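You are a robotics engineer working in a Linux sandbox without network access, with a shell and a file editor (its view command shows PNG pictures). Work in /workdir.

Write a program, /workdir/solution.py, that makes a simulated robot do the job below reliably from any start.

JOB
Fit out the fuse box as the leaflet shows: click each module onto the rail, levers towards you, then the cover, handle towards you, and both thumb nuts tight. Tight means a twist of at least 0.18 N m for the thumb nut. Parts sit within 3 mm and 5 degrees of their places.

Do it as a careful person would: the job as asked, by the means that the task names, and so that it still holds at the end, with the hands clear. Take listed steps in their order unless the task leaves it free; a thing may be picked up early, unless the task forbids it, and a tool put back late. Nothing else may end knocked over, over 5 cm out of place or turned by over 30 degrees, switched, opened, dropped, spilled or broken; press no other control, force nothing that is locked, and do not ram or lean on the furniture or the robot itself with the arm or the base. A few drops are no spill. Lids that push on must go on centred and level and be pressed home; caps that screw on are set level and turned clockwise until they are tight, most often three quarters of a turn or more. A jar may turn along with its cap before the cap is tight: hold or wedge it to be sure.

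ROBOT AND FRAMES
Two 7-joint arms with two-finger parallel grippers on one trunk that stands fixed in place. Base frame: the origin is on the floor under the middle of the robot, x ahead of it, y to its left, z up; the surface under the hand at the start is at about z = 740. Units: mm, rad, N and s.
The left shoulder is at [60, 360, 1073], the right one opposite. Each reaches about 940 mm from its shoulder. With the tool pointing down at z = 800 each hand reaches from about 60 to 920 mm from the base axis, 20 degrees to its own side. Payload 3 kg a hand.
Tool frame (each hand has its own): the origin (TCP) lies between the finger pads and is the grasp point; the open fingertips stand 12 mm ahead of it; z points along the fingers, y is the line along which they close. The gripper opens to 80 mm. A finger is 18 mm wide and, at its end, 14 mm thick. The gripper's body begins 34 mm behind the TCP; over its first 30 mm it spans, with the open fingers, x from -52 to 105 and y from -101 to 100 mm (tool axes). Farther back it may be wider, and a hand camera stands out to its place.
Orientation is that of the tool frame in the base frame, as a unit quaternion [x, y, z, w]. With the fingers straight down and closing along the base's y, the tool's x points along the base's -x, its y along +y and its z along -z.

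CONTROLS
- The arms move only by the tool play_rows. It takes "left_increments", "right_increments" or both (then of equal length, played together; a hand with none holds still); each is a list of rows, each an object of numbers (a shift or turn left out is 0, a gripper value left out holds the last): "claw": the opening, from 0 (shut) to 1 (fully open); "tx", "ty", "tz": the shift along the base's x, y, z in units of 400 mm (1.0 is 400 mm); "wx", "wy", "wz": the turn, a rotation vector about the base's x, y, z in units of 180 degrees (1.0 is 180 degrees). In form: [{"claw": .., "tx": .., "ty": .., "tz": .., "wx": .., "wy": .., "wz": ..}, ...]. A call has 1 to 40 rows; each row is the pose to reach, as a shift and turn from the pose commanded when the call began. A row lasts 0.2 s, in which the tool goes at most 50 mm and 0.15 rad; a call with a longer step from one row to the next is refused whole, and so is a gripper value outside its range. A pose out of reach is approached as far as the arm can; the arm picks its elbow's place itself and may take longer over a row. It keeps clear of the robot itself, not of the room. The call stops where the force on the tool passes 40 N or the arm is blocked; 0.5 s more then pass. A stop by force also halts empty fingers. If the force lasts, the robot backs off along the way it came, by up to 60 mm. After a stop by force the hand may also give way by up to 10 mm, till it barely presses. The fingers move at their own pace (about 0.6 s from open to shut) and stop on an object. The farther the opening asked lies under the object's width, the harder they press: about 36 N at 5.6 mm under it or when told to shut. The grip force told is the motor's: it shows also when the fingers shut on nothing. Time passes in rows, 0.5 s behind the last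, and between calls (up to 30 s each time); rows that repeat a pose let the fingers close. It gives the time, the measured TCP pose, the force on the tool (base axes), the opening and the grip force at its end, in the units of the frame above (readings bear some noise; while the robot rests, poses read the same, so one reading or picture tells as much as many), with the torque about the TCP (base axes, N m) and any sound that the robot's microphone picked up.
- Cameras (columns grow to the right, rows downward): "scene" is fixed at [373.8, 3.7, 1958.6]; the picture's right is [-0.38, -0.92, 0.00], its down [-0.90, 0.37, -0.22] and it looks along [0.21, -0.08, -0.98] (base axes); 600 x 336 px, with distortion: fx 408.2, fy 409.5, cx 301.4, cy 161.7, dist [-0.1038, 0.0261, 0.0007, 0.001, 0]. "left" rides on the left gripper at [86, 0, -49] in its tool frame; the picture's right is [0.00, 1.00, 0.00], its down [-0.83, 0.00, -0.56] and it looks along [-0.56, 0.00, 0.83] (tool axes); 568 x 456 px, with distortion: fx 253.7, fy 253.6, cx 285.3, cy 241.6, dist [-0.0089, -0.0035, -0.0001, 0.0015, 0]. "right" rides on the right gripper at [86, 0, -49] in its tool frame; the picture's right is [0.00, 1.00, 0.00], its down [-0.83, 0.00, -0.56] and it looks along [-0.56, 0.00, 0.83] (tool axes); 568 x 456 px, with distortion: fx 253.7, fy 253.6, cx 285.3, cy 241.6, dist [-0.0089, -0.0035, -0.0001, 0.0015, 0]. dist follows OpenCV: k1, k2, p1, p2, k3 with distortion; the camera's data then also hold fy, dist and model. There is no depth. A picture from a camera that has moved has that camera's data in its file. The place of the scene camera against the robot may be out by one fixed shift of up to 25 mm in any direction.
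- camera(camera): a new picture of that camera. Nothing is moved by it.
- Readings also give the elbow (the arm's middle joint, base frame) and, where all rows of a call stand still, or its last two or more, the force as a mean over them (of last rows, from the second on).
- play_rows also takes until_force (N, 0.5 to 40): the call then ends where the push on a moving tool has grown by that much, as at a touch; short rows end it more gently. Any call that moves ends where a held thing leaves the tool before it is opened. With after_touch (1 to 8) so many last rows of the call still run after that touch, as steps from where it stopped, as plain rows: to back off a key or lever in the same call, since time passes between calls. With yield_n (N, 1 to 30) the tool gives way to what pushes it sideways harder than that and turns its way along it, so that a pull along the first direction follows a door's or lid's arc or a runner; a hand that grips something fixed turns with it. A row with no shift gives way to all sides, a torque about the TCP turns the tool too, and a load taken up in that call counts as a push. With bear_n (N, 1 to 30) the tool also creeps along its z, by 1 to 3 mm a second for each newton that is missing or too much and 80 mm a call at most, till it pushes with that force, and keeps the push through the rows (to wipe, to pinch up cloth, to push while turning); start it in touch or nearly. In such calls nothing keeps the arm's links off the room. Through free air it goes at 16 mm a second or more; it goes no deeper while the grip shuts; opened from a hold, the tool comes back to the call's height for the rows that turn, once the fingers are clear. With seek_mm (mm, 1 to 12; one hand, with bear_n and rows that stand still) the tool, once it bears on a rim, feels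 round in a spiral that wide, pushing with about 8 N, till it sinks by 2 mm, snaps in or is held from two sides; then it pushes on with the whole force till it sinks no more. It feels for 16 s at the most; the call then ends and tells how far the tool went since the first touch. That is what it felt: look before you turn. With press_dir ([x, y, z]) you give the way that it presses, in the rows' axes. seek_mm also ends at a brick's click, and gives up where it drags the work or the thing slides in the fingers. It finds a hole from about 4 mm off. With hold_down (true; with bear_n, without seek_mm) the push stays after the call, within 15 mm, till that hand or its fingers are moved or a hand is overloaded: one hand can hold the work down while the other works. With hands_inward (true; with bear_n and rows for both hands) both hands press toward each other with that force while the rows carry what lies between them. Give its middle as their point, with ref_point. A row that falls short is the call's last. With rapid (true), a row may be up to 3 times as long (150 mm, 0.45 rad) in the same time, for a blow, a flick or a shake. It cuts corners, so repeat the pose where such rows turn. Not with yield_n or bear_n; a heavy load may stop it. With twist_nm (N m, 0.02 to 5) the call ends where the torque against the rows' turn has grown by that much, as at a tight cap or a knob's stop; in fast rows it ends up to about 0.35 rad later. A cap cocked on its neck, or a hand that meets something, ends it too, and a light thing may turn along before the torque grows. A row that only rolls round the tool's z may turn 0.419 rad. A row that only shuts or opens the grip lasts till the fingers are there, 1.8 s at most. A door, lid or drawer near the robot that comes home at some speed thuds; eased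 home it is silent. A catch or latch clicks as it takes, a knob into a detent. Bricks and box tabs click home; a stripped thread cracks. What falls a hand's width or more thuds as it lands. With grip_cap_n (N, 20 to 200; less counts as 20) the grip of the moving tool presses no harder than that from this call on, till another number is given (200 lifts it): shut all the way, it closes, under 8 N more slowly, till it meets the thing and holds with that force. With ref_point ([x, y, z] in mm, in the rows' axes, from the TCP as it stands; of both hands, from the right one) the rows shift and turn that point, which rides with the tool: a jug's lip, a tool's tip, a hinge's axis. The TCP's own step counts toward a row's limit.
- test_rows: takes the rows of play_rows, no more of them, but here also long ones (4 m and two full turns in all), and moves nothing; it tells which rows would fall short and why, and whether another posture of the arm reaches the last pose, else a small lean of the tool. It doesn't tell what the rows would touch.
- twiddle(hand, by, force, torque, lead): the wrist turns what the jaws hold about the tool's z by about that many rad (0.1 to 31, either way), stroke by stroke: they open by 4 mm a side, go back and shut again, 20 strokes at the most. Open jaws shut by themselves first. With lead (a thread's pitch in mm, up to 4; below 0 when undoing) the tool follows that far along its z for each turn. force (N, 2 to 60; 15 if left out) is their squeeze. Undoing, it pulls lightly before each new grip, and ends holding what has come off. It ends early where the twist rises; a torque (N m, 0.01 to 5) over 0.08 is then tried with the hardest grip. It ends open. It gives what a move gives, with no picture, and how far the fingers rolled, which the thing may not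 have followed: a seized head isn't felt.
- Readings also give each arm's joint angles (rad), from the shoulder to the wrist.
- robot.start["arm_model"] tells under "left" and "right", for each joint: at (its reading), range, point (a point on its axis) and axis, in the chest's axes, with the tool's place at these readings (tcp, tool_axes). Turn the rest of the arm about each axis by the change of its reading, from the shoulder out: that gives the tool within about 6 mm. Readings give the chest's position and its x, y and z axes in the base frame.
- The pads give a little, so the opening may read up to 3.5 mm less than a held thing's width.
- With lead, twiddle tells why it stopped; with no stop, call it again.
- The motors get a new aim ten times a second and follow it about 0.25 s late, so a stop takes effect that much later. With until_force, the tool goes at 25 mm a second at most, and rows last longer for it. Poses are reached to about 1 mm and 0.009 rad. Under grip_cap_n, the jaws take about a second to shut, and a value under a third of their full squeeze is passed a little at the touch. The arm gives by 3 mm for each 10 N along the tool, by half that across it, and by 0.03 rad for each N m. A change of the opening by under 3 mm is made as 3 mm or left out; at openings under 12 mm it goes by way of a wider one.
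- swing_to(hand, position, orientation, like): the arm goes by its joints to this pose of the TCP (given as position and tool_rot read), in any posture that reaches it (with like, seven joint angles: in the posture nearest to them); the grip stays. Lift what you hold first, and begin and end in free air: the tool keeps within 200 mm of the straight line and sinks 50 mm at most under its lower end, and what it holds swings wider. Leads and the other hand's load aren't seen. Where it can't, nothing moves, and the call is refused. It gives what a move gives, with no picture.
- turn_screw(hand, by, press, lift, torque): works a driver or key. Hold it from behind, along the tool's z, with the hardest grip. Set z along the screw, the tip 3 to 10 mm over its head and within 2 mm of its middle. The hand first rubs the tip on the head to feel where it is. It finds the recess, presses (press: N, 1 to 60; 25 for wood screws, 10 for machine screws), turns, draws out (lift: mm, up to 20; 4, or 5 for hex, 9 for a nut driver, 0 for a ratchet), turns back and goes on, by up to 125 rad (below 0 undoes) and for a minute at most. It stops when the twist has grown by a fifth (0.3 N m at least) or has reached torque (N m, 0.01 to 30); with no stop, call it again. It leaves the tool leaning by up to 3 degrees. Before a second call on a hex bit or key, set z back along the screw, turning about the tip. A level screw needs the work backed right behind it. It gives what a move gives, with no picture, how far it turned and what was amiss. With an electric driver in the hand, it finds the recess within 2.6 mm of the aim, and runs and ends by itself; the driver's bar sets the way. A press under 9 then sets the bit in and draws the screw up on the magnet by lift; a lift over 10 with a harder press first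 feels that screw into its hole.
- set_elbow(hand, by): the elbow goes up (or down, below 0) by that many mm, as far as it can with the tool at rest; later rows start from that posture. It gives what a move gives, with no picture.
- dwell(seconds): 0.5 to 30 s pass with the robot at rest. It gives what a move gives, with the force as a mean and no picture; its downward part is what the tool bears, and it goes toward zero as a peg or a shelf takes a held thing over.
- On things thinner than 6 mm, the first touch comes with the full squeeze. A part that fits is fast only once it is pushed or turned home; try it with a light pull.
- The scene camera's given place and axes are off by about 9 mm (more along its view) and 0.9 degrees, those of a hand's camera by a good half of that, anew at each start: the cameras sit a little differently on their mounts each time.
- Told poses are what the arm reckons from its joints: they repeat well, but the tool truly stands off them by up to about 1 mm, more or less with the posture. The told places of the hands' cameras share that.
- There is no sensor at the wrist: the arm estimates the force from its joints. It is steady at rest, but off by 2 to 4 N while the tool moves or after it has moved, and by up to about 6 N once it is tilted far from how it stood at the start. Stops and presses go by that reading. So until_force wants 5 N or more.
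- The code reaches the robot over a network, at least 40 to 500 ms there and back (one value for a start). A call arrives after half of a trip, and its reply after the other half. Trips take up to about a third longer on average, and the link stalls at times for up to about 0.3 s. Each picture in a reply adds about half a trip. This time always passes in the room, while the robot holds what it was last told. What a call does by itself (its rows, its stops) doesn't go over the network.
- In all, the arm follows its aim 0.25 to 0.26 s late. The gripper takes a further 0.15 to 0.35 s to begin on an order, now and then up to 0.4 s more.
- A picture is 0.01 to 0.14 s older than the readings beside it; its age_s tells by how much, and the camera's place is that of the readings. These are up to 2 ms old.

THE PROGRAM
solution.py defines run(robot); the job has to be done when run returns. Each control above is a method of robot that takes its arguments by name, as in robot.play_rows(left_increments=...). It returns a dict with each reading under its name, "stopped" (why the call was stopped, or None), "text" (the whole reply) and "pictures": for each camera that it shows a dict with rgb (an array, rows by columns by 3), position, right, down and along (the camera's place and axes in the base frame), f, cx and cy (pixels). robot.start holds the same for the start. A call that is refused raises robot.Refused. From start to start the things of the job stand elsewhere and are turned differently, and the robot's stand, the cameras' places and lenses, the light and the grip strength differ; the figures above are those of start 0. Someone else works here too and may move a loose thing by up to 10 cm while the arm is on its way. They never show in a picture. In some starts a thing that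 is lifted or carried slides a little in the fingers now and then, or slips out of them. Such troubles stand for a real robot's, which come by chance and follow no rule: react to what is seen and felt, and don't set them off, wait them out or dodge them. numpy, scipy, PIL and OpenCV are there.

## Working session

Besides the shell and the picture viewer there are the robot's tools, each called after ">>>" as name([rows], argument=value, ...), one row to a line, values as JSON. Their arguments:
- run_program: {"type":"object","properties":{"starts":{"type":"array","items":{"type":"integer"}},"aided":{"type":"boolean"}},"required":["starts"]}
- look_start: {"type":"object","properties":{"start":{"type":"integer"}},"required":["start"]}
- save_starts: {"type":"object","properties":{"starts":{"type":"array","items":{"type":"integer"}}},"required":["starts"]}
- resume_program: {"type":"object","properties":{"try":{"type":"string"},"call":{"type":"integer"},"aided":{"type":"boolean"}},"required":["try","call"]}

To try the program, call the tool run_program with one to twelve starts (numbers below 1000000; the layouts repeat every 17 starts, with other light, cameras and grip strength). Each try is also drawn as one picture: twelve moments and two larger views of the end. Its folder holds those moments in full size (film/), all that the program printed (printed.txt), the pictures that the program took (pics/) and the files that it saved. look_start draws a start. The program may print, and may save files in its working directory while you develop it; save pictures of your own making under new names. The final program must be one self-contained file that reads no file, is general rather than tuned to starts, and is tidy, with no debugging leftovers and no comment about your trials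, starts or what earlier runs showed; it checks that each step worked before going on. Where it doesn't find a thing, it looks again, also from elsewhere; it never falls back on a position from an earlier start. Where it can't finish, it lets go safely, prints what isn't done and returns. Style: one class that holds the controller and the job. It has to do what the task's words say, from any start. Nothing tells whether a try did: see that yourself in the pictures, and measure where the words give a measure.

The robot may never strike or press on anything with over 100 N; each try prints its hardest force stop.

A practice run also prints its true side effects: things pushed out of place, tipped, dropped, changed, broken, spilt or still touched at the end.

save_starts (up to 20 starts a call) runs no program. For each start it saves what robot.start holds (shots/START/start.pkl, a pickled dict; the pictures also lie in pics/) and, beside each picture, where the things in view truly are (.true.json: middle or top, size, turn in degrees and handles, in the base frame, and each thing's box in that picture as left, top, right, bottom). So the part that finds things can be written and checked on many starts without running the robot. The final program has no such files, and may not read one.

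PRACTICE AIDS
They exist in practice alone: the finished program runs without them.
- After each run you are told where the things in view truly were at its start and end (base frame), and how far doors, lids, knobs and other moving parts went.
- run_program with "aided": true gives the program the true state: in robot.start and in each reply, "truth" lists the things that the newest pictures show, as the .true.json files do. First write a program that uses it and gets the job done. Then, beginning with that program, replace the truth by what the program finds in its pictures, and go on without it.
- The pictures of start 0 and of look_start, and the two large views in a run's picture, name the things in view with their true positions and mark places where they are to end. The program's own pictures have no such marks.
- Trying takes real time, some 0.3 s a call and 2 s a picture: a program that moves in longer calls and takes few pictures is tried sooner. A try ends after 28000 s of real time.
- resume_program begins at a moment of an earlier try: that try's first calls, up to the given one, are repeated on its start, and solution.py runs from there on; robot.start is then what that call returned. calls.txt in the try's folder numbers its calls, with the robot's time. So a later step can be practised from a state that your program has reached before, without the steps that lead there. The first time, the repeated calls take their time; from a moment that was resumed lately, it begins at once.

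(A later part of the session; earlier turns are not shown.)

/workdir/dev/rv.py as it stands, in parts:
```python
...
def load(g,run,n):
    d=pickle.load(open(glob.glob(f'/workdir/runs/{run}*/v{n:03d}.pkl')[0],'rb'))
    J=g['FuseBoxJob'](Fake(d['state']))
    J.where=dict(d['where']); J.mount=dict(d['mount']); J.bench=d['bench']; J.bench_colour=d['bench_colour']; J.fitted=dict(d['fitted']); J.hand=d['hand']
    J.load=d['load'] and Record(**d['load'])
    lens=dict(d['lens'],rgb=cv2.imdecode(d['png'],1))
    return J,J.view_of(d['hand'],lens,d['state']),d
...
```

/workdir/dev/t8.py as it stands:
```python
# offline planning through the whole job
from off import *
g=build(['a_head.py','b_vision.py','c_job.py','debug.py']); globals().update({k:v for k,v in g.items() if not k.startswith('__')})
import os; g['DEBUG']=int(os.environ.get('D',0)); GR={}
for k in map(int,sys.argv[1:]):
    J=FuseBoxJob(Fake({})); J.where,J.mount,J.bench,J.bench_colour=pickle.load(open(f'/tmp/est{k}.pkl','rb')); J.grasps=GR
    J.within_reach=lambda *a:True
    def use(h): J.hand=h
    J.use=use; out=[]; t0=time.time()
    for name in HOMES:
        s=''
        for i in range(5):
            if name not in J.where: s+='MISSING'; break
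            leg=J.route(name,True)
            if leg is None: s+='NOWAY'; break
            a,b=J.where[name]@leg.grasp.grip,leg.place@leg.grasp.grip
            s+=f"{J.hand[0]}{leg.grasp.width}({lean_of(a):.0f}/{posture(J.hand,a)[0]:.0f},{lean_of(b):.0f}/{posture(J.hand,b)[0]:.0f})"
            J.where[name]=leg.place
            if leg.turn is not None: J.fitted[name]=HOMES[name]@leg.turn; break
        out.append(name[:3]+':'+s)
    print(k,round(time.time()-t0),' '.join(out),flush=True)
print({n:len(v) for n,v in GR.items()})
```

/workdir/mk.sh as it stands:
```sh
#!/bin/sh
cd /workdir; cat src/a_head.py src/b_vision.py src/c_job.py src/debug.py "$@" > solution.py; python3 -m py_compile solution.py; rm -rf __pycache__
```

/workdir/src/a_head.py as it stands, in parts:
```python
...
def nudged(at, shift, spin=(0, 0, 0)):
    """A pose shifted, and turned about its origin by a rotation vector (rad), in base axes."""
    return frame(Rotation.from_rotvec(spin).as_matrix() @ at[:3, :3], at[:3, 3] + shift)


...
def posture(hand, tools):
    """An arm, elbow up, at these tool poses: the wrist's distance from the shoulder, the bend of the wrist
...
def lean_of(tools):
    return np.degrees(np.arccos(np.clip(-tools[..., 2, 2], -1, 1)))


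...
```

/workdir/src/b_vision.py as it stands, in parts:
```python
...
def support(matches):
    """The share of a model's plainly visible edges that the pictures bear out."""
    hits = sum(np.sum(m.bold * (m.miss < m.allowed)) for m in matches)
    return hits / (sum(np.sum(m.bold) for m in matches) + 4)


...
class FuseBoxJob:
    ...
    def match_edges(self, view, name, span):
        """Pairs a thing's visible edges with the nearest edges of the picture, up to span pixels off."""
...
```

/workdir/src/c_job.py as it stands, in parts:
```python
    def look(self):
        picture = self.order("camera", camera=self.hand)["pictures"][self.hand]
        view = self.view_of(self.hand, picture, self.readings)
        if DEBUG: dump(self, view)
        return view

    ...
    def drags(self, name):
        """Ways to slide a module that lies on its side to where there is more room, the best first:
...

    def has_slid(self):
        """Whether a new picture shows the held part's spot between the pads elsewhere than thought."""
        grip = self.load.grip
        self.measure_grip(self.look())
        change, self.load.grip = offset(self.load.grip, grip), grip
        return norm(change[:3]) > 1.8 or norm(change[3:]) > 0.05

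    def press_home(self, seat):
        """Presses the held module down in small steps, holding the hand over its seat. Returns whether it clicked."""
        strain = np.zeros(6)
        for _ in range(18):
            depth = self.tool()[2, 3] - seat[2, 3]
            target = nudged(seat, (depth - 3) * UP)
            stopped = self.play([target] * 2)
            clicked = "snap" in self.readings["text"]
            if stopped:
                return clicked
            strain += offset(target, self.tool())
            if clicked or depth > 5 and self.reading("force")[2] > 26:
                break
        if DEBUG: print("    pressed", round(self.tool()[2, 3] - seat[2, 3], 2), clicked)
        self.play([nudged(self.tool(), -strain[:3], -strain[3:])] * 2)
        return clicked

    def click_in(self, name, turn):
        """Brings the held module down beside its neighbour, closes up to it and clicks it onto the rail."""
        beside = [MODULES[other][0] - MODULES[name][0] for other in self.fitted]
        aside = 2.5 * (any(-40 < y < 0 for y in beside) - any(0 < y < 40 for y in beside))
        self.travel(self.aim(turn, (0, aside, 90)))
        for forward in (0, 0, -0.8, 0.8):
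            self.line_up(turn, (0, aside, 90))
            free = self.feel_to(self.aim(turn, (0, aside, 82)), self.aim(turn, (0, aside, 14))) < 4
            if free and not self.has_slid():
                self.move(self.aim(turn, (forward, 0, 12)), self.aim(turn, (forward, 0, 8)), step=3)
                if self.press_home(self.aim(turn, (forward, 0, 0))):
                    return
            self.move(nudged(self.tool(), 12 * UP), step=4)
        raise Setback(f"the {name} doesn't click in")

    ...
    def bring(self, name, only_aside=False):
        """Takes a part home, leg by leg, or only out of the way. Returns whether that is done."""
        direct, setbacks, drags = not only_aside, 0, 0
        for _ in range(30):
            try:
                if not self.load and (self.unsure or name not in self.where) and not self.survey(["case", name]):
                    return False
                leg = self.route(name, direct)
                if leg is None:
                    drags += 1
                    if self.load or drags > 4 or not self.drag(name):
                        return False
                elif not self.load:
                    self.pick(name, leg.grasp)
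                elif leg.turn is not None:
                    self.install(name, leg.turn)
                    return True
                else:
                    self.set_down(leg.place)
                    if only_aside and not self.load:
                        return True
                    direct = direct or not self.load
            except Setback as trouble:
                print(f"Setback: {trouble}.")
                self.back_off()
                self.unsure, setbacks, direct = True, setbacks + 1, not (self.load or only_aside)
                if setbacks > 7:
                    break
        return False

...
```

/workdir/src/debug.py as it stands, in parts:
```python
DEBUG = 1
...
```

```bash
cd /workdir && python3 - <<'EOF'
p='src/c_job.py'; s=open(p).read()
a=s.index("    def has_slid(self):"); b=s.index("    def press_home(self, seat):")
s=s[:a]+'''    def has_slid(self):
        """Whether a new picture fails to show the held part where it was last measured."""
        edges = self.match_edges(self.look(), self.load.name, 2)
        if DEBUG: print("    still", edges and round(support([edges]), 2))
        return edges is None or support([edges]) < 0.6

'''+s[b:]
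s=s.replace('''        for forward in (0, 0, -0.8, 0.8):
''','''        for attempt, forward in enumerate((0, 0, -0.8, 0.8)):
''').replace("if free and not self.has_slid():","if free and (attempt or not self.has_slid()):")
open(p,'w').write(s)
s=open('dev/t8.py').read()
s=s.replace("            if leg is None: s+='NOWAY'; break\n","""            if leg is None:
                d=next(J.drags(name),None)
                if d is None: s+='NOWAY'; break
                s+=f"DRAG{d[0][0]}({lean_of(d[1]):.0f}/{posture(d[0],d[1])[0]:.0f},{d[2][:2].round()})"; J.where[name]=nudged(J.where[name],d[2]); continue
""")
open('dev/t8.py','w').write(s)
EOF
./mk.sh; export OMP_NUM_THREADS=1 OPENBLAS_NUM_THREADS=1; cd dev; ls /tmp/est*; (python3 t8.py 17 18 19 20 21 22 23 24 25 > /tmp/p1.txt 2>&1 &); python3 t8.py 26 27 28 29 30 31 32 33 > /tmp/p2.txt 2>&1; sleep 20; cat /tmp/p1.txt /tmp/p2.txt
```

```text
/tmp/est17.pkl
/tmp/est18.pkl
/tmp/est19.pkl
/tmp/est20.pkl
/tmp/est21.pkl
/tmp/est22.pkl
/tmp/est23.pkl
/tmp/est24.pkl
/tmp/est25.pkl
/tmp/est26.pkl
/tmp/est27.pkl
/tmp/est28.pkl
/tmp/est29.pkl
/tmp/est30.pkl
/tmp/est31.pkl
/tmp/est32.pkl
/tmp/est33.pkl
17 23 bla:r45(0/666,0/562) pur:l45(0/628,0/493)r45(0/491,0/556) blu:r45(0/610,0/551) ora:r45(13/692,12/541) yel:l45(1/614,0/504)r45(0/400,0/542) gre:r45(0/693,0/539) bla:l45(0/407,0/569)l45(13/599,77/479)r45(0/400,0/536) gre:l45(13/678,77/451)r45(0/493,0/572) red:l45(1/644,0/674) cov:r14(0/549,0/508) fir:r25(0/381,0/611) sec:r25(0/364,0/530)
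18 10 bla:l45(1/507,0/645) pur:l45(1/624,0/655) blu:l45(1/519,0/664) ora:l45(1/507,0/673) yel:l45(1/620,0/682) gre:l45(1/506,0/692) bla:r45(13/630,77/643)r45(0/445,0/619) gre:DRAGl(30/678,[-123.  103.])l46(13/625,13/507)r45(52/531,38/449)l45(0/470,0/633) red:l45(1/628,0/619) cov:r14(0/634,0/616) fir:r25(0/495,0/591)l25(0/393,0/598) sec:r25(0/397,0/602)
19 17 bla:l45(0/494,0/670) pur:l45(1/606,0/682) blu:l45(0/543,0/693) ora:l45(0/457,0/704) yel:l45(2/582,0/493)r45(0/491,0/561) gre:l45(0/473,0/584)r45(0/385,0/556) bla:l45(0/517,0/584)r45(0/385,0/551) gre:DRAGl(45/681,[-21. 118.])DRAGl(30/674,[-7. 39.])l46(39/711,39/536)r45(52/445,38/470)r45(0/493,0/600) red:r45(13/564,77/432)r45(0/448,0/617) cov:r14(0/584,0/534) fir:r25(0/452,0/647) sec:r25(0/334,0/540)
20 10 bla:l45(1/549,0/589)r45(0/498,0/653) pur:l45(0/667,0/589)r45(0/497,0/646) blu:r45(1/703,0/640) ora:l45(1/535,0/589)r45(0/497,0/634) yel:l45(1/655,0/589)r45(0/497,0/629) gre:l45(0/542,0/589)r45(0/497,0/624) bla:r45(13/490,77/589)r45(0/408,0/619) gre:l45(52/508,38/617)r45(0/493,0/664) red:l45(1/679,0/695) cov:r14(0/625,0/599) fir:r25(0/459,0/501)l25(0/501,0/670) sec:r25(0/393,0/609)
21 11 bla:l45(0/665,0/707) pur:l17(26/684,25/480)l45(12/534,12/700) blu:l45(12/646,12/708) ora:l45(12/681,12/522)r45(12/564,12/689) yel:l17(52/687,51/475)r45(0/587,0/698) gre:l45(12/664,12/522)r45(0/587,0/691) bla:l45(13/537,77/424)r45(0/589,0/684) gre:l45(52/497,38/561)l45(0/498,0/697) red:l35(26/667,25/480)l45(0/498,0/684) cov:r14(38/666,38/664)r14(0/557,0/676) fir:r25(0/534,0/610)l25(0/419,0/665) sec:r25(0/575,0/669)
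22 10 bla:r45(1/624,0/562) pur:r45(12/694,12/548) blu:r45(1/581,0/551) ora:r45(0/670,0/546) yel:l45(1/548,0/518)r45(0/467,0/542) gre:r45(0/646,0/539) bla:DRAGl(0/465,[-150.   55.])r45(14/705,77/424)r45(0/466,0/536) gre:l45(53/500,38/520)r45(0/406,0/572) red:l45(9/629,77/640)l45(0/406,0/674) cov:r14(0/663,0/508) fir:r25(0/388,0/611) sec:r25(0/310,0/530)
23 9 bla:l45(0/479,0/589)r45(0/498,0/700) pur:l45(1/595,0/589)r45(0/497,0/692) blu:r45(0/678,0/686) ora:l45(0/459,0/589)r45(0/497,0/679) yel:l45(0/584,0/589)r45(0/497,0/674) gre:l45(0/467,0/589)r45(0/497,0/668) bla:r45(12/679,12/654) gre:l46(26/655,26/557)l45(52/543,38/622)r45(12/540,12/695) red:l45(12/599,12/696) cov:r14(38/678,38/457)r14(0/461,0/646) fir:r25(0/405,0/506)l25(0/596,0/689) sec:r25(0/476,0/652)
24 12 bla:l45(1/443,0/621) pur:l45(0/562,0/634) blu:l45(1/462,0/645) ora:l45(1/440,0/656) yel:l45(0/559,0/667) gre:l45(1/440,0/679) bla:l45(0/380,0/584)l45(13/547,77/434)r45(0/467,0/528) gre:l45(13/482,77/437)l45(0/470,0/606) red:l46(13/623,13/462)l45(52/595,38/516)l45(0/406,0/587) cov:r14(0/668,0/519) fir:r25(0/414,0/638) sec:r25(0/341,0/514)
25 11 bla:r45(0/666,0/562) pur:l45(0/628,0/504)r45(0/400,0/556) blu:r45(0/611,0/551) ora:r45(12/694,12/541) yel:l45(0/614,0/504)r45(0/400,0/542) gre:r45(0/693,0/539) bla:l46(0/408,0/522)l45(13/599,77/479)r45(0/400,0/536) gre:l46(13/650,13/531)r45(52/459,38/455)r45(0/397,0/572) red:l45(45/642,38/614)r45(0/397,0/585) cov:r14(0/662,0/508) fir:r25(0/350,0/611) sec:l25(12/656,12/502)r25(0/408,0/530)
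{'black': 421, 'purple': 421, 'blue': 421, 'orange': 421, 'yellow': 421, 'green': 421, 'blank': 424, 'grey': 385, 'red': 385, 'cover': 32, 'first nut': 336, 'second nut': 336}
26 17 bla:l45(1/602,0/589)r45(0/498,0/655) pur:l45(25/701,25/546)r45(0/501,0/651) blu:r45(0/675,0/647) ora:l45(0/581,0/589)r45(0/497,0/644) yel:l45(12/698,12/566)r45(0/497,0/641) gre:l45(0/591,0/589)r45(0/497,0/639) bla:r45(13/627,77/589)r45(0/408,0/637) gre:l46(13/643,13/577)l45(52/554,38/633)r45(0/422,0/662) red:l35(26/660,25/610)r45(0/410,0/673) cov:r14(12/700,12/594) fir:r25(0/593,0/693) sec:r25(0/548,0/635)
27 12 bla:l45(0/446,0/620) pur:l45(0/566,0/633) blu:l45(0/471,0/643) ora:l45(0/436,0/655) yel:l45(1/559,0/666) gre:l45(0/440,0/678) bla:l45(13/345,77/523)r45(0/403,0/527) gre:l45(13/365,13/467)l45(52/595,38/516)l45(0/406,0/605) red:l45(1/575,0/586) cov:r14(0/488,0/519) fir:l25(0/668,0/558) sec:r25(0/409,0/513)
28 11 bla:l45(1/528,0/693) pur:l45(1/644,0/703) blu:l45(0/555,0/493)r45(0/491,0/667) ora:l45(1/509,0/493)r45(0/491,0/659) yel:l45(1/631,0/493)r45(0/491,0/652) gre:l45(0/517,0/493)r45(0/491,0/646) bla:r45(13/587,77/476)r45(0/491,0/640) gre:l45(52/499,38/612)l45(0/493,0/681) red:l45(1/659,0/665) cov:r14(0/663,0/629) fir:l25(0/696,0/643) sec:r25(0/521,0/626)
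29 16 bla:r45(0/694,0/586) pur:l45(0/667,0/634)r45(0/398,0/582) blu:r45(0/640,0/578) ora:l45(1/534,0/634)r45(0/398,0/574) yel:l45(0/658,0/634)r45(0/398,0/571) gre:l45(0/540,0/634)r45(0/398,0/569) bla:l45(13/487,77/592)r45(0/398,0/567) gre:DRAGl(45/675,[ 28. 158.])DRAGl(45/689,[-38.  14.])DRAGl(30/666,[-160.    0.])l45(13/666,77/552)r45(0/395,0/594) red:l45(52/697,38/607)r45(0/445,0/605) cov:r14(0/689,0/532) fir:r25(0/375,0/628) sec:r25(0/466,0/564)
30 10 bla:l45(0/476,0/631) pur:l45(0/593,0/642) blu:l45(1/504,0/652) ora:l45(0/461,0/662) yel:l45(0/583,0/672) gre:l45(0/467,0/683) bla:r45(0/604,0/479)l45(13/470,77/430)r45(0/445,0/573) gre:l45(52/675,38/563)l45(0/448,0/618) red:l45(0/607,0/601) cov:r14(0/520,0/567) fir:l25(0/674,0/577) sec:r25(0/322,0/557)
31 16 bla:l45(0/587,0/565)r45(0/563,0/700) pur:l45(12/697,12/535)r45(0/567,0/693) blu:l45(0/605,0/565)r45(0/563,0/686) ora:l45(0/577,0/565)r45(0/563,0/680) yel:l45(12/694,12/546)r45(0/563,0/674) gre:l45(0/580,0/565)r45(0/563,0/669) bla:l45(13/698,13/589)l45(13/523,77/504)r45(0/562,0/664) gre:l45(12/690,12/709) red:l45(13/572,13/534)l45(52/526,38/602)l45(12/443,12/696) cov:r14(12/695,12/632) fir:r25(0/564,0/574)l25(0/481,0/689) sec:r25(0/401,0/652)
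32 13 bla:r45(0/676,0/563) pur:l45(0/627,0/504)r45(0/400,0/557) blu:r45(0/619,0/552) ora:l45(0/488,0/504)r45(0/400,0/547) yel:l45(0/614,0/504)r45(0/400,0/543) gre:r45(1/701,0/540) bla:r45(13/576,77/481)r45(0/398,0/537) gre:l45(13/609,77/480)r45(0/397,0/572) red:DRAGl(30/661,[92. 77.])DRAGl(45/696,[ 21. 118.])DRAGl(60/690,[-80. 139.])l46(13/663,13/529)r45(52/459,38/455) cov:r14(0/688,0/508) fir:r25(0/463,0/612) sec:r25(0/483,0/531)
33 5 bla:r45(1/549,0/563) pur:r45(1/639,0/556) blu:r45(0/510,0/551) ora:r45(1/595,0/547) yel:r45(1/658,0/543) gre:r45(0/571,0/539) bla:r45(1/527,0/536) gre:l45(52/631,38/662)r45(0/356,0/572) red:r45(0/619,0/586) cov:r14(0/615,0/508) fir:l25(0/695,0/641) sec:r25(0/418,0/530)
{'black': 421, 'purple': 421, 'blue': 421, 'orange': 421, 'yellow': 421, 'green': 421, 'blank': 424, 'grey': 385, 'red': 385, 'cover': 32, 'first nut': 336, 'second nut': 336}
```

>>> run_program(starts=[51,52,61,66])

```text
start 51: the program ran to its end; ended at 1583 s after 808 calls; force stops 3, the hardest at 48 N; side effects: none; picture: runs/013_start51/film.png
truly, at the start (base frame, mm): fuse box case middle [675.0, -170.0, 779.0], turned -90.0 degrees; fuse box cover middle [715.0, -539.0, 755.0], turned -92.0 degrees; red isolator middle [733.0, 70.0, 784.0], turned -90.0 degrees; grey trip switch middle [853.0, 278.0, 758.0], turned 43.0 degrees; black breaker middle [617.0, 145.0, 784.0], turned -90.0 degrees; purple breaker middle [733.0, 123.0, 784.0], turned -90.0 degrees; blue breaker middle [617.0, 61.0, 784.0], turned -90.0 degrees; orange breaker middle [617.0, 229.0, 784.0], turned -90.0 degrees; yellow breaker middle [733.0, 167.0, 784.0], turned -90.0 degrees; green breaker middle [617.0, 187.0, 784.0], turned -90.0 degrees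; blank module middle [518.0, 325.0, 749.0], turned 143.0 degrees; thumb nut middle [487.0, -443.0, 748.0], turned 175.0 degrees; thumb nut middle [511.0, -328.0, 748.0], turned 69.0 degrees; breaker holder middle [675.0, 145.0, 752.0], turned -90.0 degrees
truly, at the end (base frame, mm): fuse box case middle [675.0, -170.0, 779.0], turned -90.0 degrees; fuse box cover middle [674.0, -171.0, 814.0], turned -90.0 degrees; red isolator middle [675.0, -89.0, 797.0], turned -90.0 degrees; grey trip switch middle [675.0, -125.0, 797.0], turned -90.0 degrees; black breaker middle [675.0, -152.0, 797.0], turned -90.0 degrees; purple breaker middle [674.0, -170.0, 797.0], turned -90.0 degrees; blue breaker middle [675.0, -188.0, 797.0], turned -90.0 degrees; orange breaker middle [675.0, -206.0, 798.0], turned -90.0 degrees; yellow breaker middle [675.0, -224.0, 797.0], turned -90.0 degrees; green breaker middle [675.0, -242.0, 797.0], turned -90.0 degrees; blank module middle [675.0, -260.0, 793.0], turned 90.0 degrees; thumb nut middle [451.0, -79.0, 748.0], turned -134.0 degrees; thumb nut middle [675.0, -30.0, 817.0], turned -15.0 degrees
-257.2  993.4] t 1523.9 cpu 164
      > r [ 588.3 -187.3  933.3] miss [-0.1 -0.1  0.8 -0.2  0.1 -0.1] F [-0.8 -1.   0.4] w 80.0 
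  [v211] right [ 588.2 -187.4  934.1] t 1527.4 cpu 164
      > r [ 471.5 -193.1  993.4] miss [ 0.5  0.1 -0.5  0.1  0.2 -0. ] F [ 0.3 -1.5 -0.3] w 80.0 
  [v212] right [ 472.  -193.   992.9] t 1531.0 cpu 164
      > r [ 576.4 -131.1  978.6] miss [ 0.1  0.3  0.2  0.   0.1 -0.2] F [-0.6  0.8  1. ] w 80.0 
  [v213] right [ 576.5 -130.8  978.8] t 1534.7 cpu 164
      > r [ 576.6 -499.8  944.5] miss [-0.5 -0.5  0.6  0.2 -0.2  0.3] F [0.2 0.1 3.2] w 80.0 
  [v214] right [ 576.1 -500.3  945.1] t 1538.1 cpu 164
      > r [ 400. -560. 1050.] miss [-0.2  0.3 -0.3  0.2  0.  -0.1] F [ 1.4 -0.7 -0.4] w 80.0 
      > l [465.6 395.2 997.8] miss [-0.   0.1 -0.  -0.4  0.3 -0.1] F [0.  1.  1.1] w 79.8 
  [v215] left [465.6 395.3 997.8] t 1544.0 cpu 164
      > l [735.9 327.4 983.5] miss [-0.4  0.8  0.   0.2 -0.4 -0. ] F [0.3 0.4 1.9] w 79.8 
  [v216] left [735.5 328.2 983.5] t 1546.8 cpu 164
      > l [694.2 142.3 960.4] miss [-0.3 -0.6 -0.1 -0.1 -0.2  0.1] F [ 1.1 -0.1  0.7] w 79.8 
  [v217] left [693.9 141.7 960.3] t 1549.1 cpu 164
      > l [586.4 116.3 939.7] miss [ 1.   0.3  0.2 -0.4 -0.1 -0.2] F [0.5 0.  0.4] w 79.8 
  [v218] left [587.4 116.6 939.9] t 1552.7 cpu 164
      > l [427.4  57.5 998. ] miss [-0.4 -0.6  0.3  0.1 -0.2  0.1] F [ 0.8 -0.9  0.5] w 79.8 
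  [v219] left [427.   56.9 998.3] t 1556.2 cpu 164
      > l [585.2 115.1 936.9] miss [ 0.3  0.4  0.2  0.1 -0.1  0.1] F [-0.2  0.2  0.9] w 79.8 
  [v220] left [585.5 115.5 937.1] t 1560.0 cpu 164
      > l [560.5 391.3 976.9] miss [-0.8  0.4  0.1  0.1  0.1 -0.3] F [ 1.3 -0.5  1.6] w 79.8 
  [v221] left [559.7 391.7 977. ] t 1562.9 cpu 164
    found case 0.89 0.09 [ 674.5 -170.   740.3] [-0. -0.  1.] 0 of 1
    found leaflet 0.76 0.25 [ 874.  -169.1  740.4] [-0.49  0.01  0.87] 1 of 1
    found holder 0.56 0.89 [674.7 145.6 737.6] [ 0. -0.  1.] 0 of 1
    found case 0.88 0.09 [ 674.5 -170.   740.3] [-0. -0.  1.] 0 of 1
    found leaflet 0.77 0.25 [ 873.9 -169.2  740.5] [-0.49  0.01  0.87] 1 of 1
    found holder 0.58 0.89 [674.7 145.6 737.6] [ 0. -0.  1.] 0 of 1
    found case 0.89 0.09 [ 674.5 -170.   740.4] [-0. -0.  1.] 0 of 1
    found leaflet 0.78 0.25 [ 873.9 -169.3  740.5] [-0.49  0.01  0.87] 1 of 1
    found holder 0.58 0.89 [674.7 145.6 737.7] [ 0. -0.  1.] 0 of 1
      > l [ 400.  560. 1050.] miss [ 0.2 -0.9 -0.2  0.3 -0.2  0.1] F [ 0.1 -0.7  0.9] w 79.8 
Not fitted: second nut.

start 52: the program ran to its end; ended at 373 s after 182 calls; force stops 0; side effects: none; picture: runs/013_start52/film.png
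truly, at the start (base frame, mm): fuse box case middle [710.0, 7.0, 779.0], turned -90.0 degrees; fuse box cover middle [814.0, -428.0, 755.0], turned -127.0 degrees; red isolator middle [768.0, 247.0, 784.0], turned -90.0 degrees; grey trip switch middle [902.0, 449.0, 758.0], turned 169.0 degrees; black breaker middle [652.0, 322.0, 784.0], turned -90.0 degrees; purple breaker middle [768.0, 300.0, 784.0], turned -90.0 degrees; blue breaker middle [652.0, 238.0, 784.0], turned -90.0 degrees; orange breaker middle [652.0, 406.0, 784.0], turned -90.0 degrees; yellow breaker middle [768.0, 344.0, 784.0], turned -90.0 degrees; green breaker middle [652.0, 364.0, 784.0], turned -90.0 degrees; blank module middle [497.0, 254.0, 749.0], turned 97.0 degrees; thumb nut middle [504.0, -208.0, 748.0], turned 54.0 degrees; thumb nut middle [617.0, -236.0, 748.0], turned 18.0 degrees; breaker holder middle [710.0, 322.0, 752.0], turned -90.0 degrees; leaflet middle [999.0, 15.0, 873.0], turned -89.0 degrees
truly, at the end (base frame, mm): fuse box case middle [710.0, 7.0, 779.0], turned -90.0 degrees; fuse box cover middle [814.0, -428.0, 755.0], turned -127.0 degrees; red isolator middle [511.0, 1.0, 778.0], turned -90.0 degrees; grey trip switch middle [902.0, 449.0, 758.0], turned 169.0 degrees; black breaker middle [652.0, 322.0, 784.0], turned -90.0 degrees; purple breaker middle [768.0, 300.0, 784.0], turned -90.0 degrees; blue breaker middle [510.0, -79.0, 778.0], turned -90.0 degrees; orange breaker middle [652.0, 406.0, 784.0], turned -90.0 degrees; yellow breaker middle [768.0, 344.0, 784.0], turned -90.0 degrees; green breaker middle [652.0, 364.0, 784.0], turned -90.0 degrees; blank module middle [497.0, 254.0, 749.0], turned 97.0 degrees; thumb nut middle [504.0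, -208.0, 748.0], turned 54.0 degrees; thumb nut middle [617.0, -236.0, 748.0], turned 18.0 degrees
t [767.6 246.7 920.8] t 341.6 cpu 85
    found red 0.95 0.21 [768.2 246.5 746.4] [ 0. -0.  1.] 0 of 1
      > l [768.1 246.8 852.4] miss [-0.3  0.1  0.1  0.2  0.1 -0.5] F [-0.3 -1.7  0. ] w 57.6 
  [v068] left [767.8 246.9 852.5] t 343.2 cpu 85
    found red 0.9 0.07 [768.2 246.7 746.2] [-0.   -0.01  1.  ] 0 of 1
      > l [768.4 247.1 807.2] miss [ 0.3  0.4  0.5 -0.3 -0.1  0.4] F [-0.7 -2.3  2.1] w 57.6 {'until_force': 8}
      > l [768.7 247.5 807.7] miss [ 0.  -0.2 -1.   0.1  0.1 -0. ] F [ 0.  -3.   1.8] w 45.0 
      > l [768.7 247.3 836.7] miss [ 0.  -0.8  0.5 -0.   0.  -0. ] F [-0.1 -2.3 -1.7] w 45.0 
      > l [768.7 246.5 920. ] miss [-0.2  0.  -0.4 -0.   0.2 -0.1] F [-0.9 -1.4 -1.1] w 45.0 
  plan red weighed 9 cpu 86
      0 left part [768. 246. 859.] [-0. -0.  1.] grip [ 0.   0.2 60.5] w 45 lean 1 yaw -90 posture [632.  57. -36.] cost 0.0
      282 left part [510.   0. 740.] [0. 0. 1.] grip [ 0.   0.2 60.5] w 45 lean 0 yaw -90 posture [492.  29.  -7.] cost 0.11
      282 left part [510.   0. 740.] [0. 0. 1.] grip [ 0. -3. 61.] w 45 lean 0 yaw -90 posture [494.  29.  -6.] cost 0.17
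      1 left part [710.  88. 759.] [-0.  0.  1.] grip [ 0. -3. 61.] w 45 lean 0 yaw -90 posture [619.  46. -22.] cost 0.84
      > l [510.    0.2 840.5] miss [-0.2  0.1  0.8  0.   0.  -0. ] F [ 0.  -1.8 -0.2] w 45.0 
  [v069] left [509.8   0.3 841.3] t 356.4 cpu 86
    grip red 0.89 [93, 93, 93, 92, 93, 33, 36, 92, 19, 93, 26, 23] [-0.55  0.43 -0.42 -0.06  0.73  0.1 ]
      > l [509.6   1.5 788.1] miss [ 0.9 -0.2 11.9  0.4 -0.4 -0.1] F [ 0.9 -2.2 -1. ] w 45.0 {'until_force': 8} stopped in row 20 (left hand): the force on the tool changed by as much as was asked; the commanded pose now lies on the row's line, as far along as the tool go
      > l [509.6   1.5 788.1] miss [ 0.8  0.1 11.9  0.1 -0.1 -0.1] F [-0.3 -1.4  0.2] w 45.0 {'until_force': 8} stopped in row 3 (left hand): the force on the tool changed by as much as was asked; the commanded pose now lies on the row's line, as far along as the tool got
      > l [510.4   1.6 800. ] miss [ 0.1 -0.1  0.1  0.   0.   0. ] F [-0.3 -1.3  0.1] w 45.0 
      > l [510.5   1.5 800.1] miss [0.  0.  0.1 0.  0.  0. ] F [-0.1 -1.1  1.7] w 58.0 
      > l [510.5   2.1 853.2] miss [-0.8 -0.3 -0.7 -0.   0.2 -0. ] F [ 0.2 -1.8  0.3] w 58.0 
      > l [ 400.  560. 1050.] miss [ 0.7  0.1  0.1 -0.   0.   0.1] F [ 0.3 -1.2  0.4] w 80.0 
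Not fitted: black, purple, blue, orange, yellow, green, blank, grey, red, cover, first nut, second nut.

start 61: the program ran to its end; ended at 1152 s after 489 calls; force stops 0; side effects: none; picture: runs/013_start61/film.png
truly, at the start (base frame, mm): fuse box case middle [639.0, -64.0, 779.0], turned -90.0 degrees; fuse box cover middle [657.0, -465.0, 755.0], turned -136.0 degrees; red isolator middle [697.0, 176.0, 784.0], turned -90.0 degrees; grey trip switch middle [521.0, 418.0, 758.0], turned 57.0 degrees; black breaker middle [581.0, 251.0, 784.0], turned -90.0 degrees; purple breaker middle [697.0, 229.0, 784.0], turned -90.0 degrees; blue breaker middle [581.0, 167.0, 784.0], turned -90.0 degrees; orange breaker middle [581.0, 335.0, 784.0], turned -90.0 degrees; yellow breaker middle [697.0, 273.0, 784.0], turned -90.0 degrees; green breaker middle [581.0, 293.0, 784.0], turned -90.0 degrees; blank module middle [429.0, 103.0, 749.0], turned -79.0 degrees; thumb nut middle [542.0, -384.0, 748.0], turned -125.0 degrees; thumb nut middle [457.0, -273.0, 748.0], turned -132.0 degrees; breaker holder middle [639.0, 251.0, 752.0], turned -90.0 degrees
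truly, at the end (base frame, mm): fuse box case middle [639.0, -64.0, 779.0], turned -90.0 degrees; fuse box cover middle [639.0, -65.0, 814.0], turned -90.0 degrees; red isolator middle [639.0, 17.0, 797.0], turned -90.0 degrees; grey trip switch middle [639.0, -19.0, 797.0], turned -90.0 degrees; black breaker middle [639.0, -46.0, 797.0], turned -90.0 degrees; purple breaker middle [639.0, -64.0, 797.0], turned -90.0 degrees; blue breaker middle [639.0, -82.0, 797.0], turned -90.0 degrees; orange breaker middle [639.0, -100.0, 797.0], turned -90.0 degrees; yellow breaker middle [639.0, -118.0, 797.0], turned -90.0 degrees; green breaker middle [639.0, -136.0, 797.0], turned -90.0 degrees; blank module middle [639.0, -154.0, 793.0], turned -90.0 degrees; thumb nut middle [639.0, -204.0, 817.0], turned 30.0 degrees; thumb nut middle [639.0, 76.0, 817.0], turned -166.0 degrees
ows: ['right hand would fall short: row 7, 8, 9 (row 7: joint 7 at its end (1 is at the shoulder); short by 7.0 mm and 1.117 rad; another posture of the arm reaches the last pose)']
  plan second nut weighed 4 cpu 104
      0 right part [ 540. -385.  906.] [ 0. -0.  1.] grip [ 0.2  0.1 14.6] w 25 lean 1 yaw 153 posture [ 399.   38. -111.] cost 0.0
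      11 right part [ 640. -205.  808.] [ 0. -0.  1.] grip [ 0.2  0.1 14.6] w 25 lean 0 yaw 0 posture [512.  33.  60.] cost 0.0
      > r [ 639.5 -204.9  867.9] miss [ 1.7  0.1 -0.6 -0.2  0.3 -0. ] F [ 1.9  0.8 -0.8] w 24.8 
      > r [ 639.5 -204.8  844.9] miss [-0.6  0.1  0.2  0.1  0.1  0.1] F [ 2.1  0.6 -0.3] w 24.8 
  [v114] right [ 638.9 -204.7  845.1] t 967.6 cpu 104
    grip second nut 0.64 [21, 21, 2, 0, 15, 2, 18, 4, 1, -7, -10, 8] [ 0.11  0.2   0.21  0.02  0.05 -0.  ]
    case 0.96 [639.44 -63.71 740.24] 0.18
      > r [ 639.8 -203.9  826.5] miss [-0.4 -0.3  3.4 -0.1 -0.2  0. ] F [ 1.9  0.8 -0.4] w 24.8 {'until_force': 8} stopped in row 10 (right hand): the force on the tool changed by as much as was asked; the commanded pose now lies on the row's line, as far along as the tool g
      > r [ 639.8 -203.9  826.5] miss [-0.4 -0.3  3.4 -0.1 -0.2  0. ] F [ 1.9  0.8 -0.7] w 24.8 {'until_force': 8} stopped in row 2 (right hand): the force on the tool changed by as much as was asked; the commanded pose now lies on the row's line, as far along as the tool go
      > r [ 639.4 -204.2  829.9] miss [ 0.   0.   0.   0.  -0.1  0. ] F [-0.9  0.3  6.7] w 24.8 {'bear_n': 6}
    nut depth 6.38
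      > r [ 639.8 -203.9  823.5] miss [ -0.5  -0.1   3.9   0.2  -0.1 -82.6] F [ 2.7  0.4 -1.3] w 39.7 twiddle fingers rolled: 13.998 strokes: 6
      > r [ 639.8 -203.9  823.5] miss [-0.7 -0.4  2.9 -1.   0.7 14.9] F [ 2.7  0.6 -0.3] w 38.8 twiddle fingers rolled: 13.998 strokes: 6
      > r [ 639.8 -203.9  823.5] miss [-0.8 -0.6  1.1 -0.5  0.6  7.8] F [ 1.2  2.6 -0.6] w 37.8 twiddle fingers rolled: 10.193 strokes: 7 stopped: the twist at the wrist rose to the torque asked for
      > r [ 639.  -204.5  824.6] miss [0. 0. 0. 0. 0. 0.] F [ 1.3  2.6 -0.6] w 40.6 
      > r [ 639.1 -204.1  877.6] miss [ 0.1  0.   0.1 -0.   0.   0. ] F [ 2.3  1.4 -0.9] w 40.6 
  [v115] right [ 639.2 -204.1  877.7] t 1148.5 cpu 105
    case 0.95 [639.34 -64.05 739.98] 0.14
    seated second nut 0.75 [-0.06 -0.11 -0.11  0.03  0.07  0.  ]
      > r [ 400. -560. 1050.] miss [-0.5  0.  -0.6 -0.1 -0.2 -0.1] F [2.  0.7 0.4] w 79.7 
The fuse box is fitted out.

start 66: the program ran to its end; ended at 1008 s after 525 calls; force stops 3, the hardest at 40 N; side effects: none; picture: runs/013_start66/film.png
truly, at the start (base frame, mm): fuse box case middle [675.0, -170.0, 779.0], turned -90.0 degrees; fuse box cover middle [810.0, -575.0, 755.0], turned 178.0 degrees; red isolator middle [823.0, 45.0, 758.0], turned 146.0 degrees; grey trip switch middle [779.0, 308.0, 758.0], turned 49.0 degrees; black breaker middle [620.0, 156.0, 784.0], turned -90.0 degrees; purple breaker middle [736.0, 134.0, 784.0], turned -90.0 degrees; blue breaker middle [620.0, 72.0, 784.0], turned -90.0 degrees; orange breaker middle [620.0, 240.0, 784.0], turned -90.0 degrees; yellow breaker middle [736.0, 178.0, 784.0], turned -90.0 degrees; green breaker middle [620.0, 198.0, 784.0], turned -90.0 degrees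; blank module middle [435.0, 223.0, 749.0], turned 10.0 degrees; thumb nut middle [578.0, -504.0, 748.0], turned 163.0 degrees; thumb nut middle [614.0, -428.0, 748.0], turned 171.0 degrees; breaker holder middle [678.0, 156.0, 752.0], turned -90.0 degrees
truly, at the end (base frame, mm): fuse box case middle [675.0, -170.0, 779.0], turned -90.0 degrees; fuse box cover middle [810.0, -575.0, 755.0], turned 178.0 degrees; red isolator middle [829.0, 11.0, 758.0], turned 150.0 degrees; grey trip switch middle [675.0, -125.0, 798.0], turned -90.0 degrees; black breaker middle [675.0, -152.0, 797.0], turned -90.0 degrees; purple breaker middle [675.0, -170.0, 797.0], turned -90.0 degrees; blue breaker middle [675.0, -188.0, 797.0], turned -90.0 degrees; orange breaker middle [675.0, -206.0, 797.0], turned -90.0 degrees; yellow breaker middle [675.0, -224.0, 797.0], turned -90.0 degrees; green breaker middle [675.0, -242.0, 797.0], turned -90.0 degrees; blank module middle [675.0, -260.0, 793.0], turned 90.0 degrees; thumb nut middle [578.0, -504.0, 748.0], turned 163.0 degrees; thumb nut middle [614.0, -428.0, 748.0], turned 171.0 degrees
.7  2.  -0.1 -0.1  0.1] F [-2.2 -0.5 15.5] w 44.8 
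      > r [ 674.4 -124.5  820.8] miss [ 0.1  0.1  0.4  0.2 -0.1  0. ] F [-0.7  0.6 16.4] w 44.8  heard: snap
    pressed 0.84 True
      > r [ 675.4 -123.   829.2] miss [-0.9 -1.8 -8.1  0.1  0.1 -0.5] F [ 0.7 -1.   0.8] w 44.8 
      > r [ 674.5 -124.8  821.1] miss [ 0.2  0.2  0.1 -0.4  0.2  0.1] F [0.5 0.  1.9] w 57.8 
      > r [ 674.8 -125.   874.2] miss [-0.5  0.5 -0.3  0.   0.  -0. ] F [1.2 0.  0.7] w 57.8 
  [v125] right [ 674.3 -124.5  873.9] t 972.3 cpu 111
    case 0.67 [ 674.07 -168.79  739.69] -0.08
    seated grey 0.75 [ 0.45 -0.21  0.13  0.05 -0.2  -0.02]
== red 972.3
      > r [ 400. -560. 1050.] miss [-0.6 -0.3  0.4 -0.  -0.3  0.1] F [0.5 0.2 2.3] w 79.7 
    test_rows: ['left hand would fall short: row 8, 9, 10 (row 8: joint 7 at its end (1 is at the shoulder); short by 13.0 mm and 0.768 rad; another posture of the arm reaches the last pose)']
  drag red left [814.64  52.39 790.1 ] lean 30.000000000000018 (array(675.41), array(33.42), np.float64(-60.689041193809146)) [  6.95 -39.39   0.  ]
      > l [814.6  52.4 920. ] miss [-0.5 -0.3 -0.3 -0.  -0.   0.1] F [-0.7 -1.6  1.6] w 12.1 
  [v126] left [814.1  52.1 919.7] t 986.3 cpu 113
    found red 0.94 0.53 [791.3  65.2 757.5] [-0. -1. -0.] -124 of 1
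      > l [814.7  51.4 809.9] miss [ 0.3  0.2  0.4  0.1 -0.2  0. ] F [ 0.3 -1.4  3. ] w 12.1 
      > l [814.7  51.4 783.9] miss [ 0.4 -0.3  6.7  0.  -0.1 -0.1] F [-0.8 -1.6  3.3] w 12.1 {'until_force': 8} stopped in row 11 (left hand): the force on the tool changed by as much as was asked; the commanded pose now lies on the row's line, as far along as the tool go
      > l [814.7  51.4 783.9] miss [ 0.   0.1  6.7  0.  -0.1 -0.1] F [-0.1 -1.6  3.2] w 12.1 {'until_force': 8} stopped in row 3 (left hand): the force on the tool changed by as much as was asked; the commanded pose now lies on the row's line, as far along as the tool got
      > l [821.6  12.1 790.6] miss [ 0.8  0.9  0.1 -0.  -0.1  0.2] F [1.9 3.3 9. ] w 11.7 {'bear_n': 8, 'press_dir': [0, 0, -1]}
      > l [822.4  13.  815.7] miss [-0.9 -0.6 -4.   0.1  0.1 -0.2] F [ 1.1 -2.5  1.3] w 12.1 
      > l [821.5  12.4 920. ] miss [ 0.1 -0.1  0.5 -0.   0.4 -0.1] F [ 0.5 -2.   0.2] w 79.9 
  [v127] left [821.6  12.3 920.5] t 999.4 cpu 114
    found red 0.95 0.56 [796.1  29.4 757.5] [-0. -1. -0.] -120 of 1
      > l [ 400.  560. 1050.] miss [-0.3 -0.4 -0.5 -0.   0.2  0.3] F [ 1.8 -3.2  2.1] w 79.9 
Not fitted: red, cover, first nut, second nut.
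```

```bash
cd /workdir; ls; ls runs | tail -20; wc -l src/*.py; cat mk.sh
```

```text
dev
mk.sh
pics
runs
shots
solution.py
src
start0
008_start21
008_start22
008_start23
008_start24
008_start25
009_start26
009_start27
009_start28
009_start29
009_start30
009_start31
009_start32
009_start33
010_start27
011_start44
012_start44
013_start51
013_start52
013_start61
013_start66
  453 src/a_head.py
  413 src/b_vision.py
  580 src/c_job.py
   33 src/debug.py
 1479 total
#!/bin/sh
cd /workdir; cat src/a_head.py src/b_vision.py src/c_job.py src/debug.py "$@" > solution.py; python3 -m py_compile solution.py; rm -rf __pycache__
```

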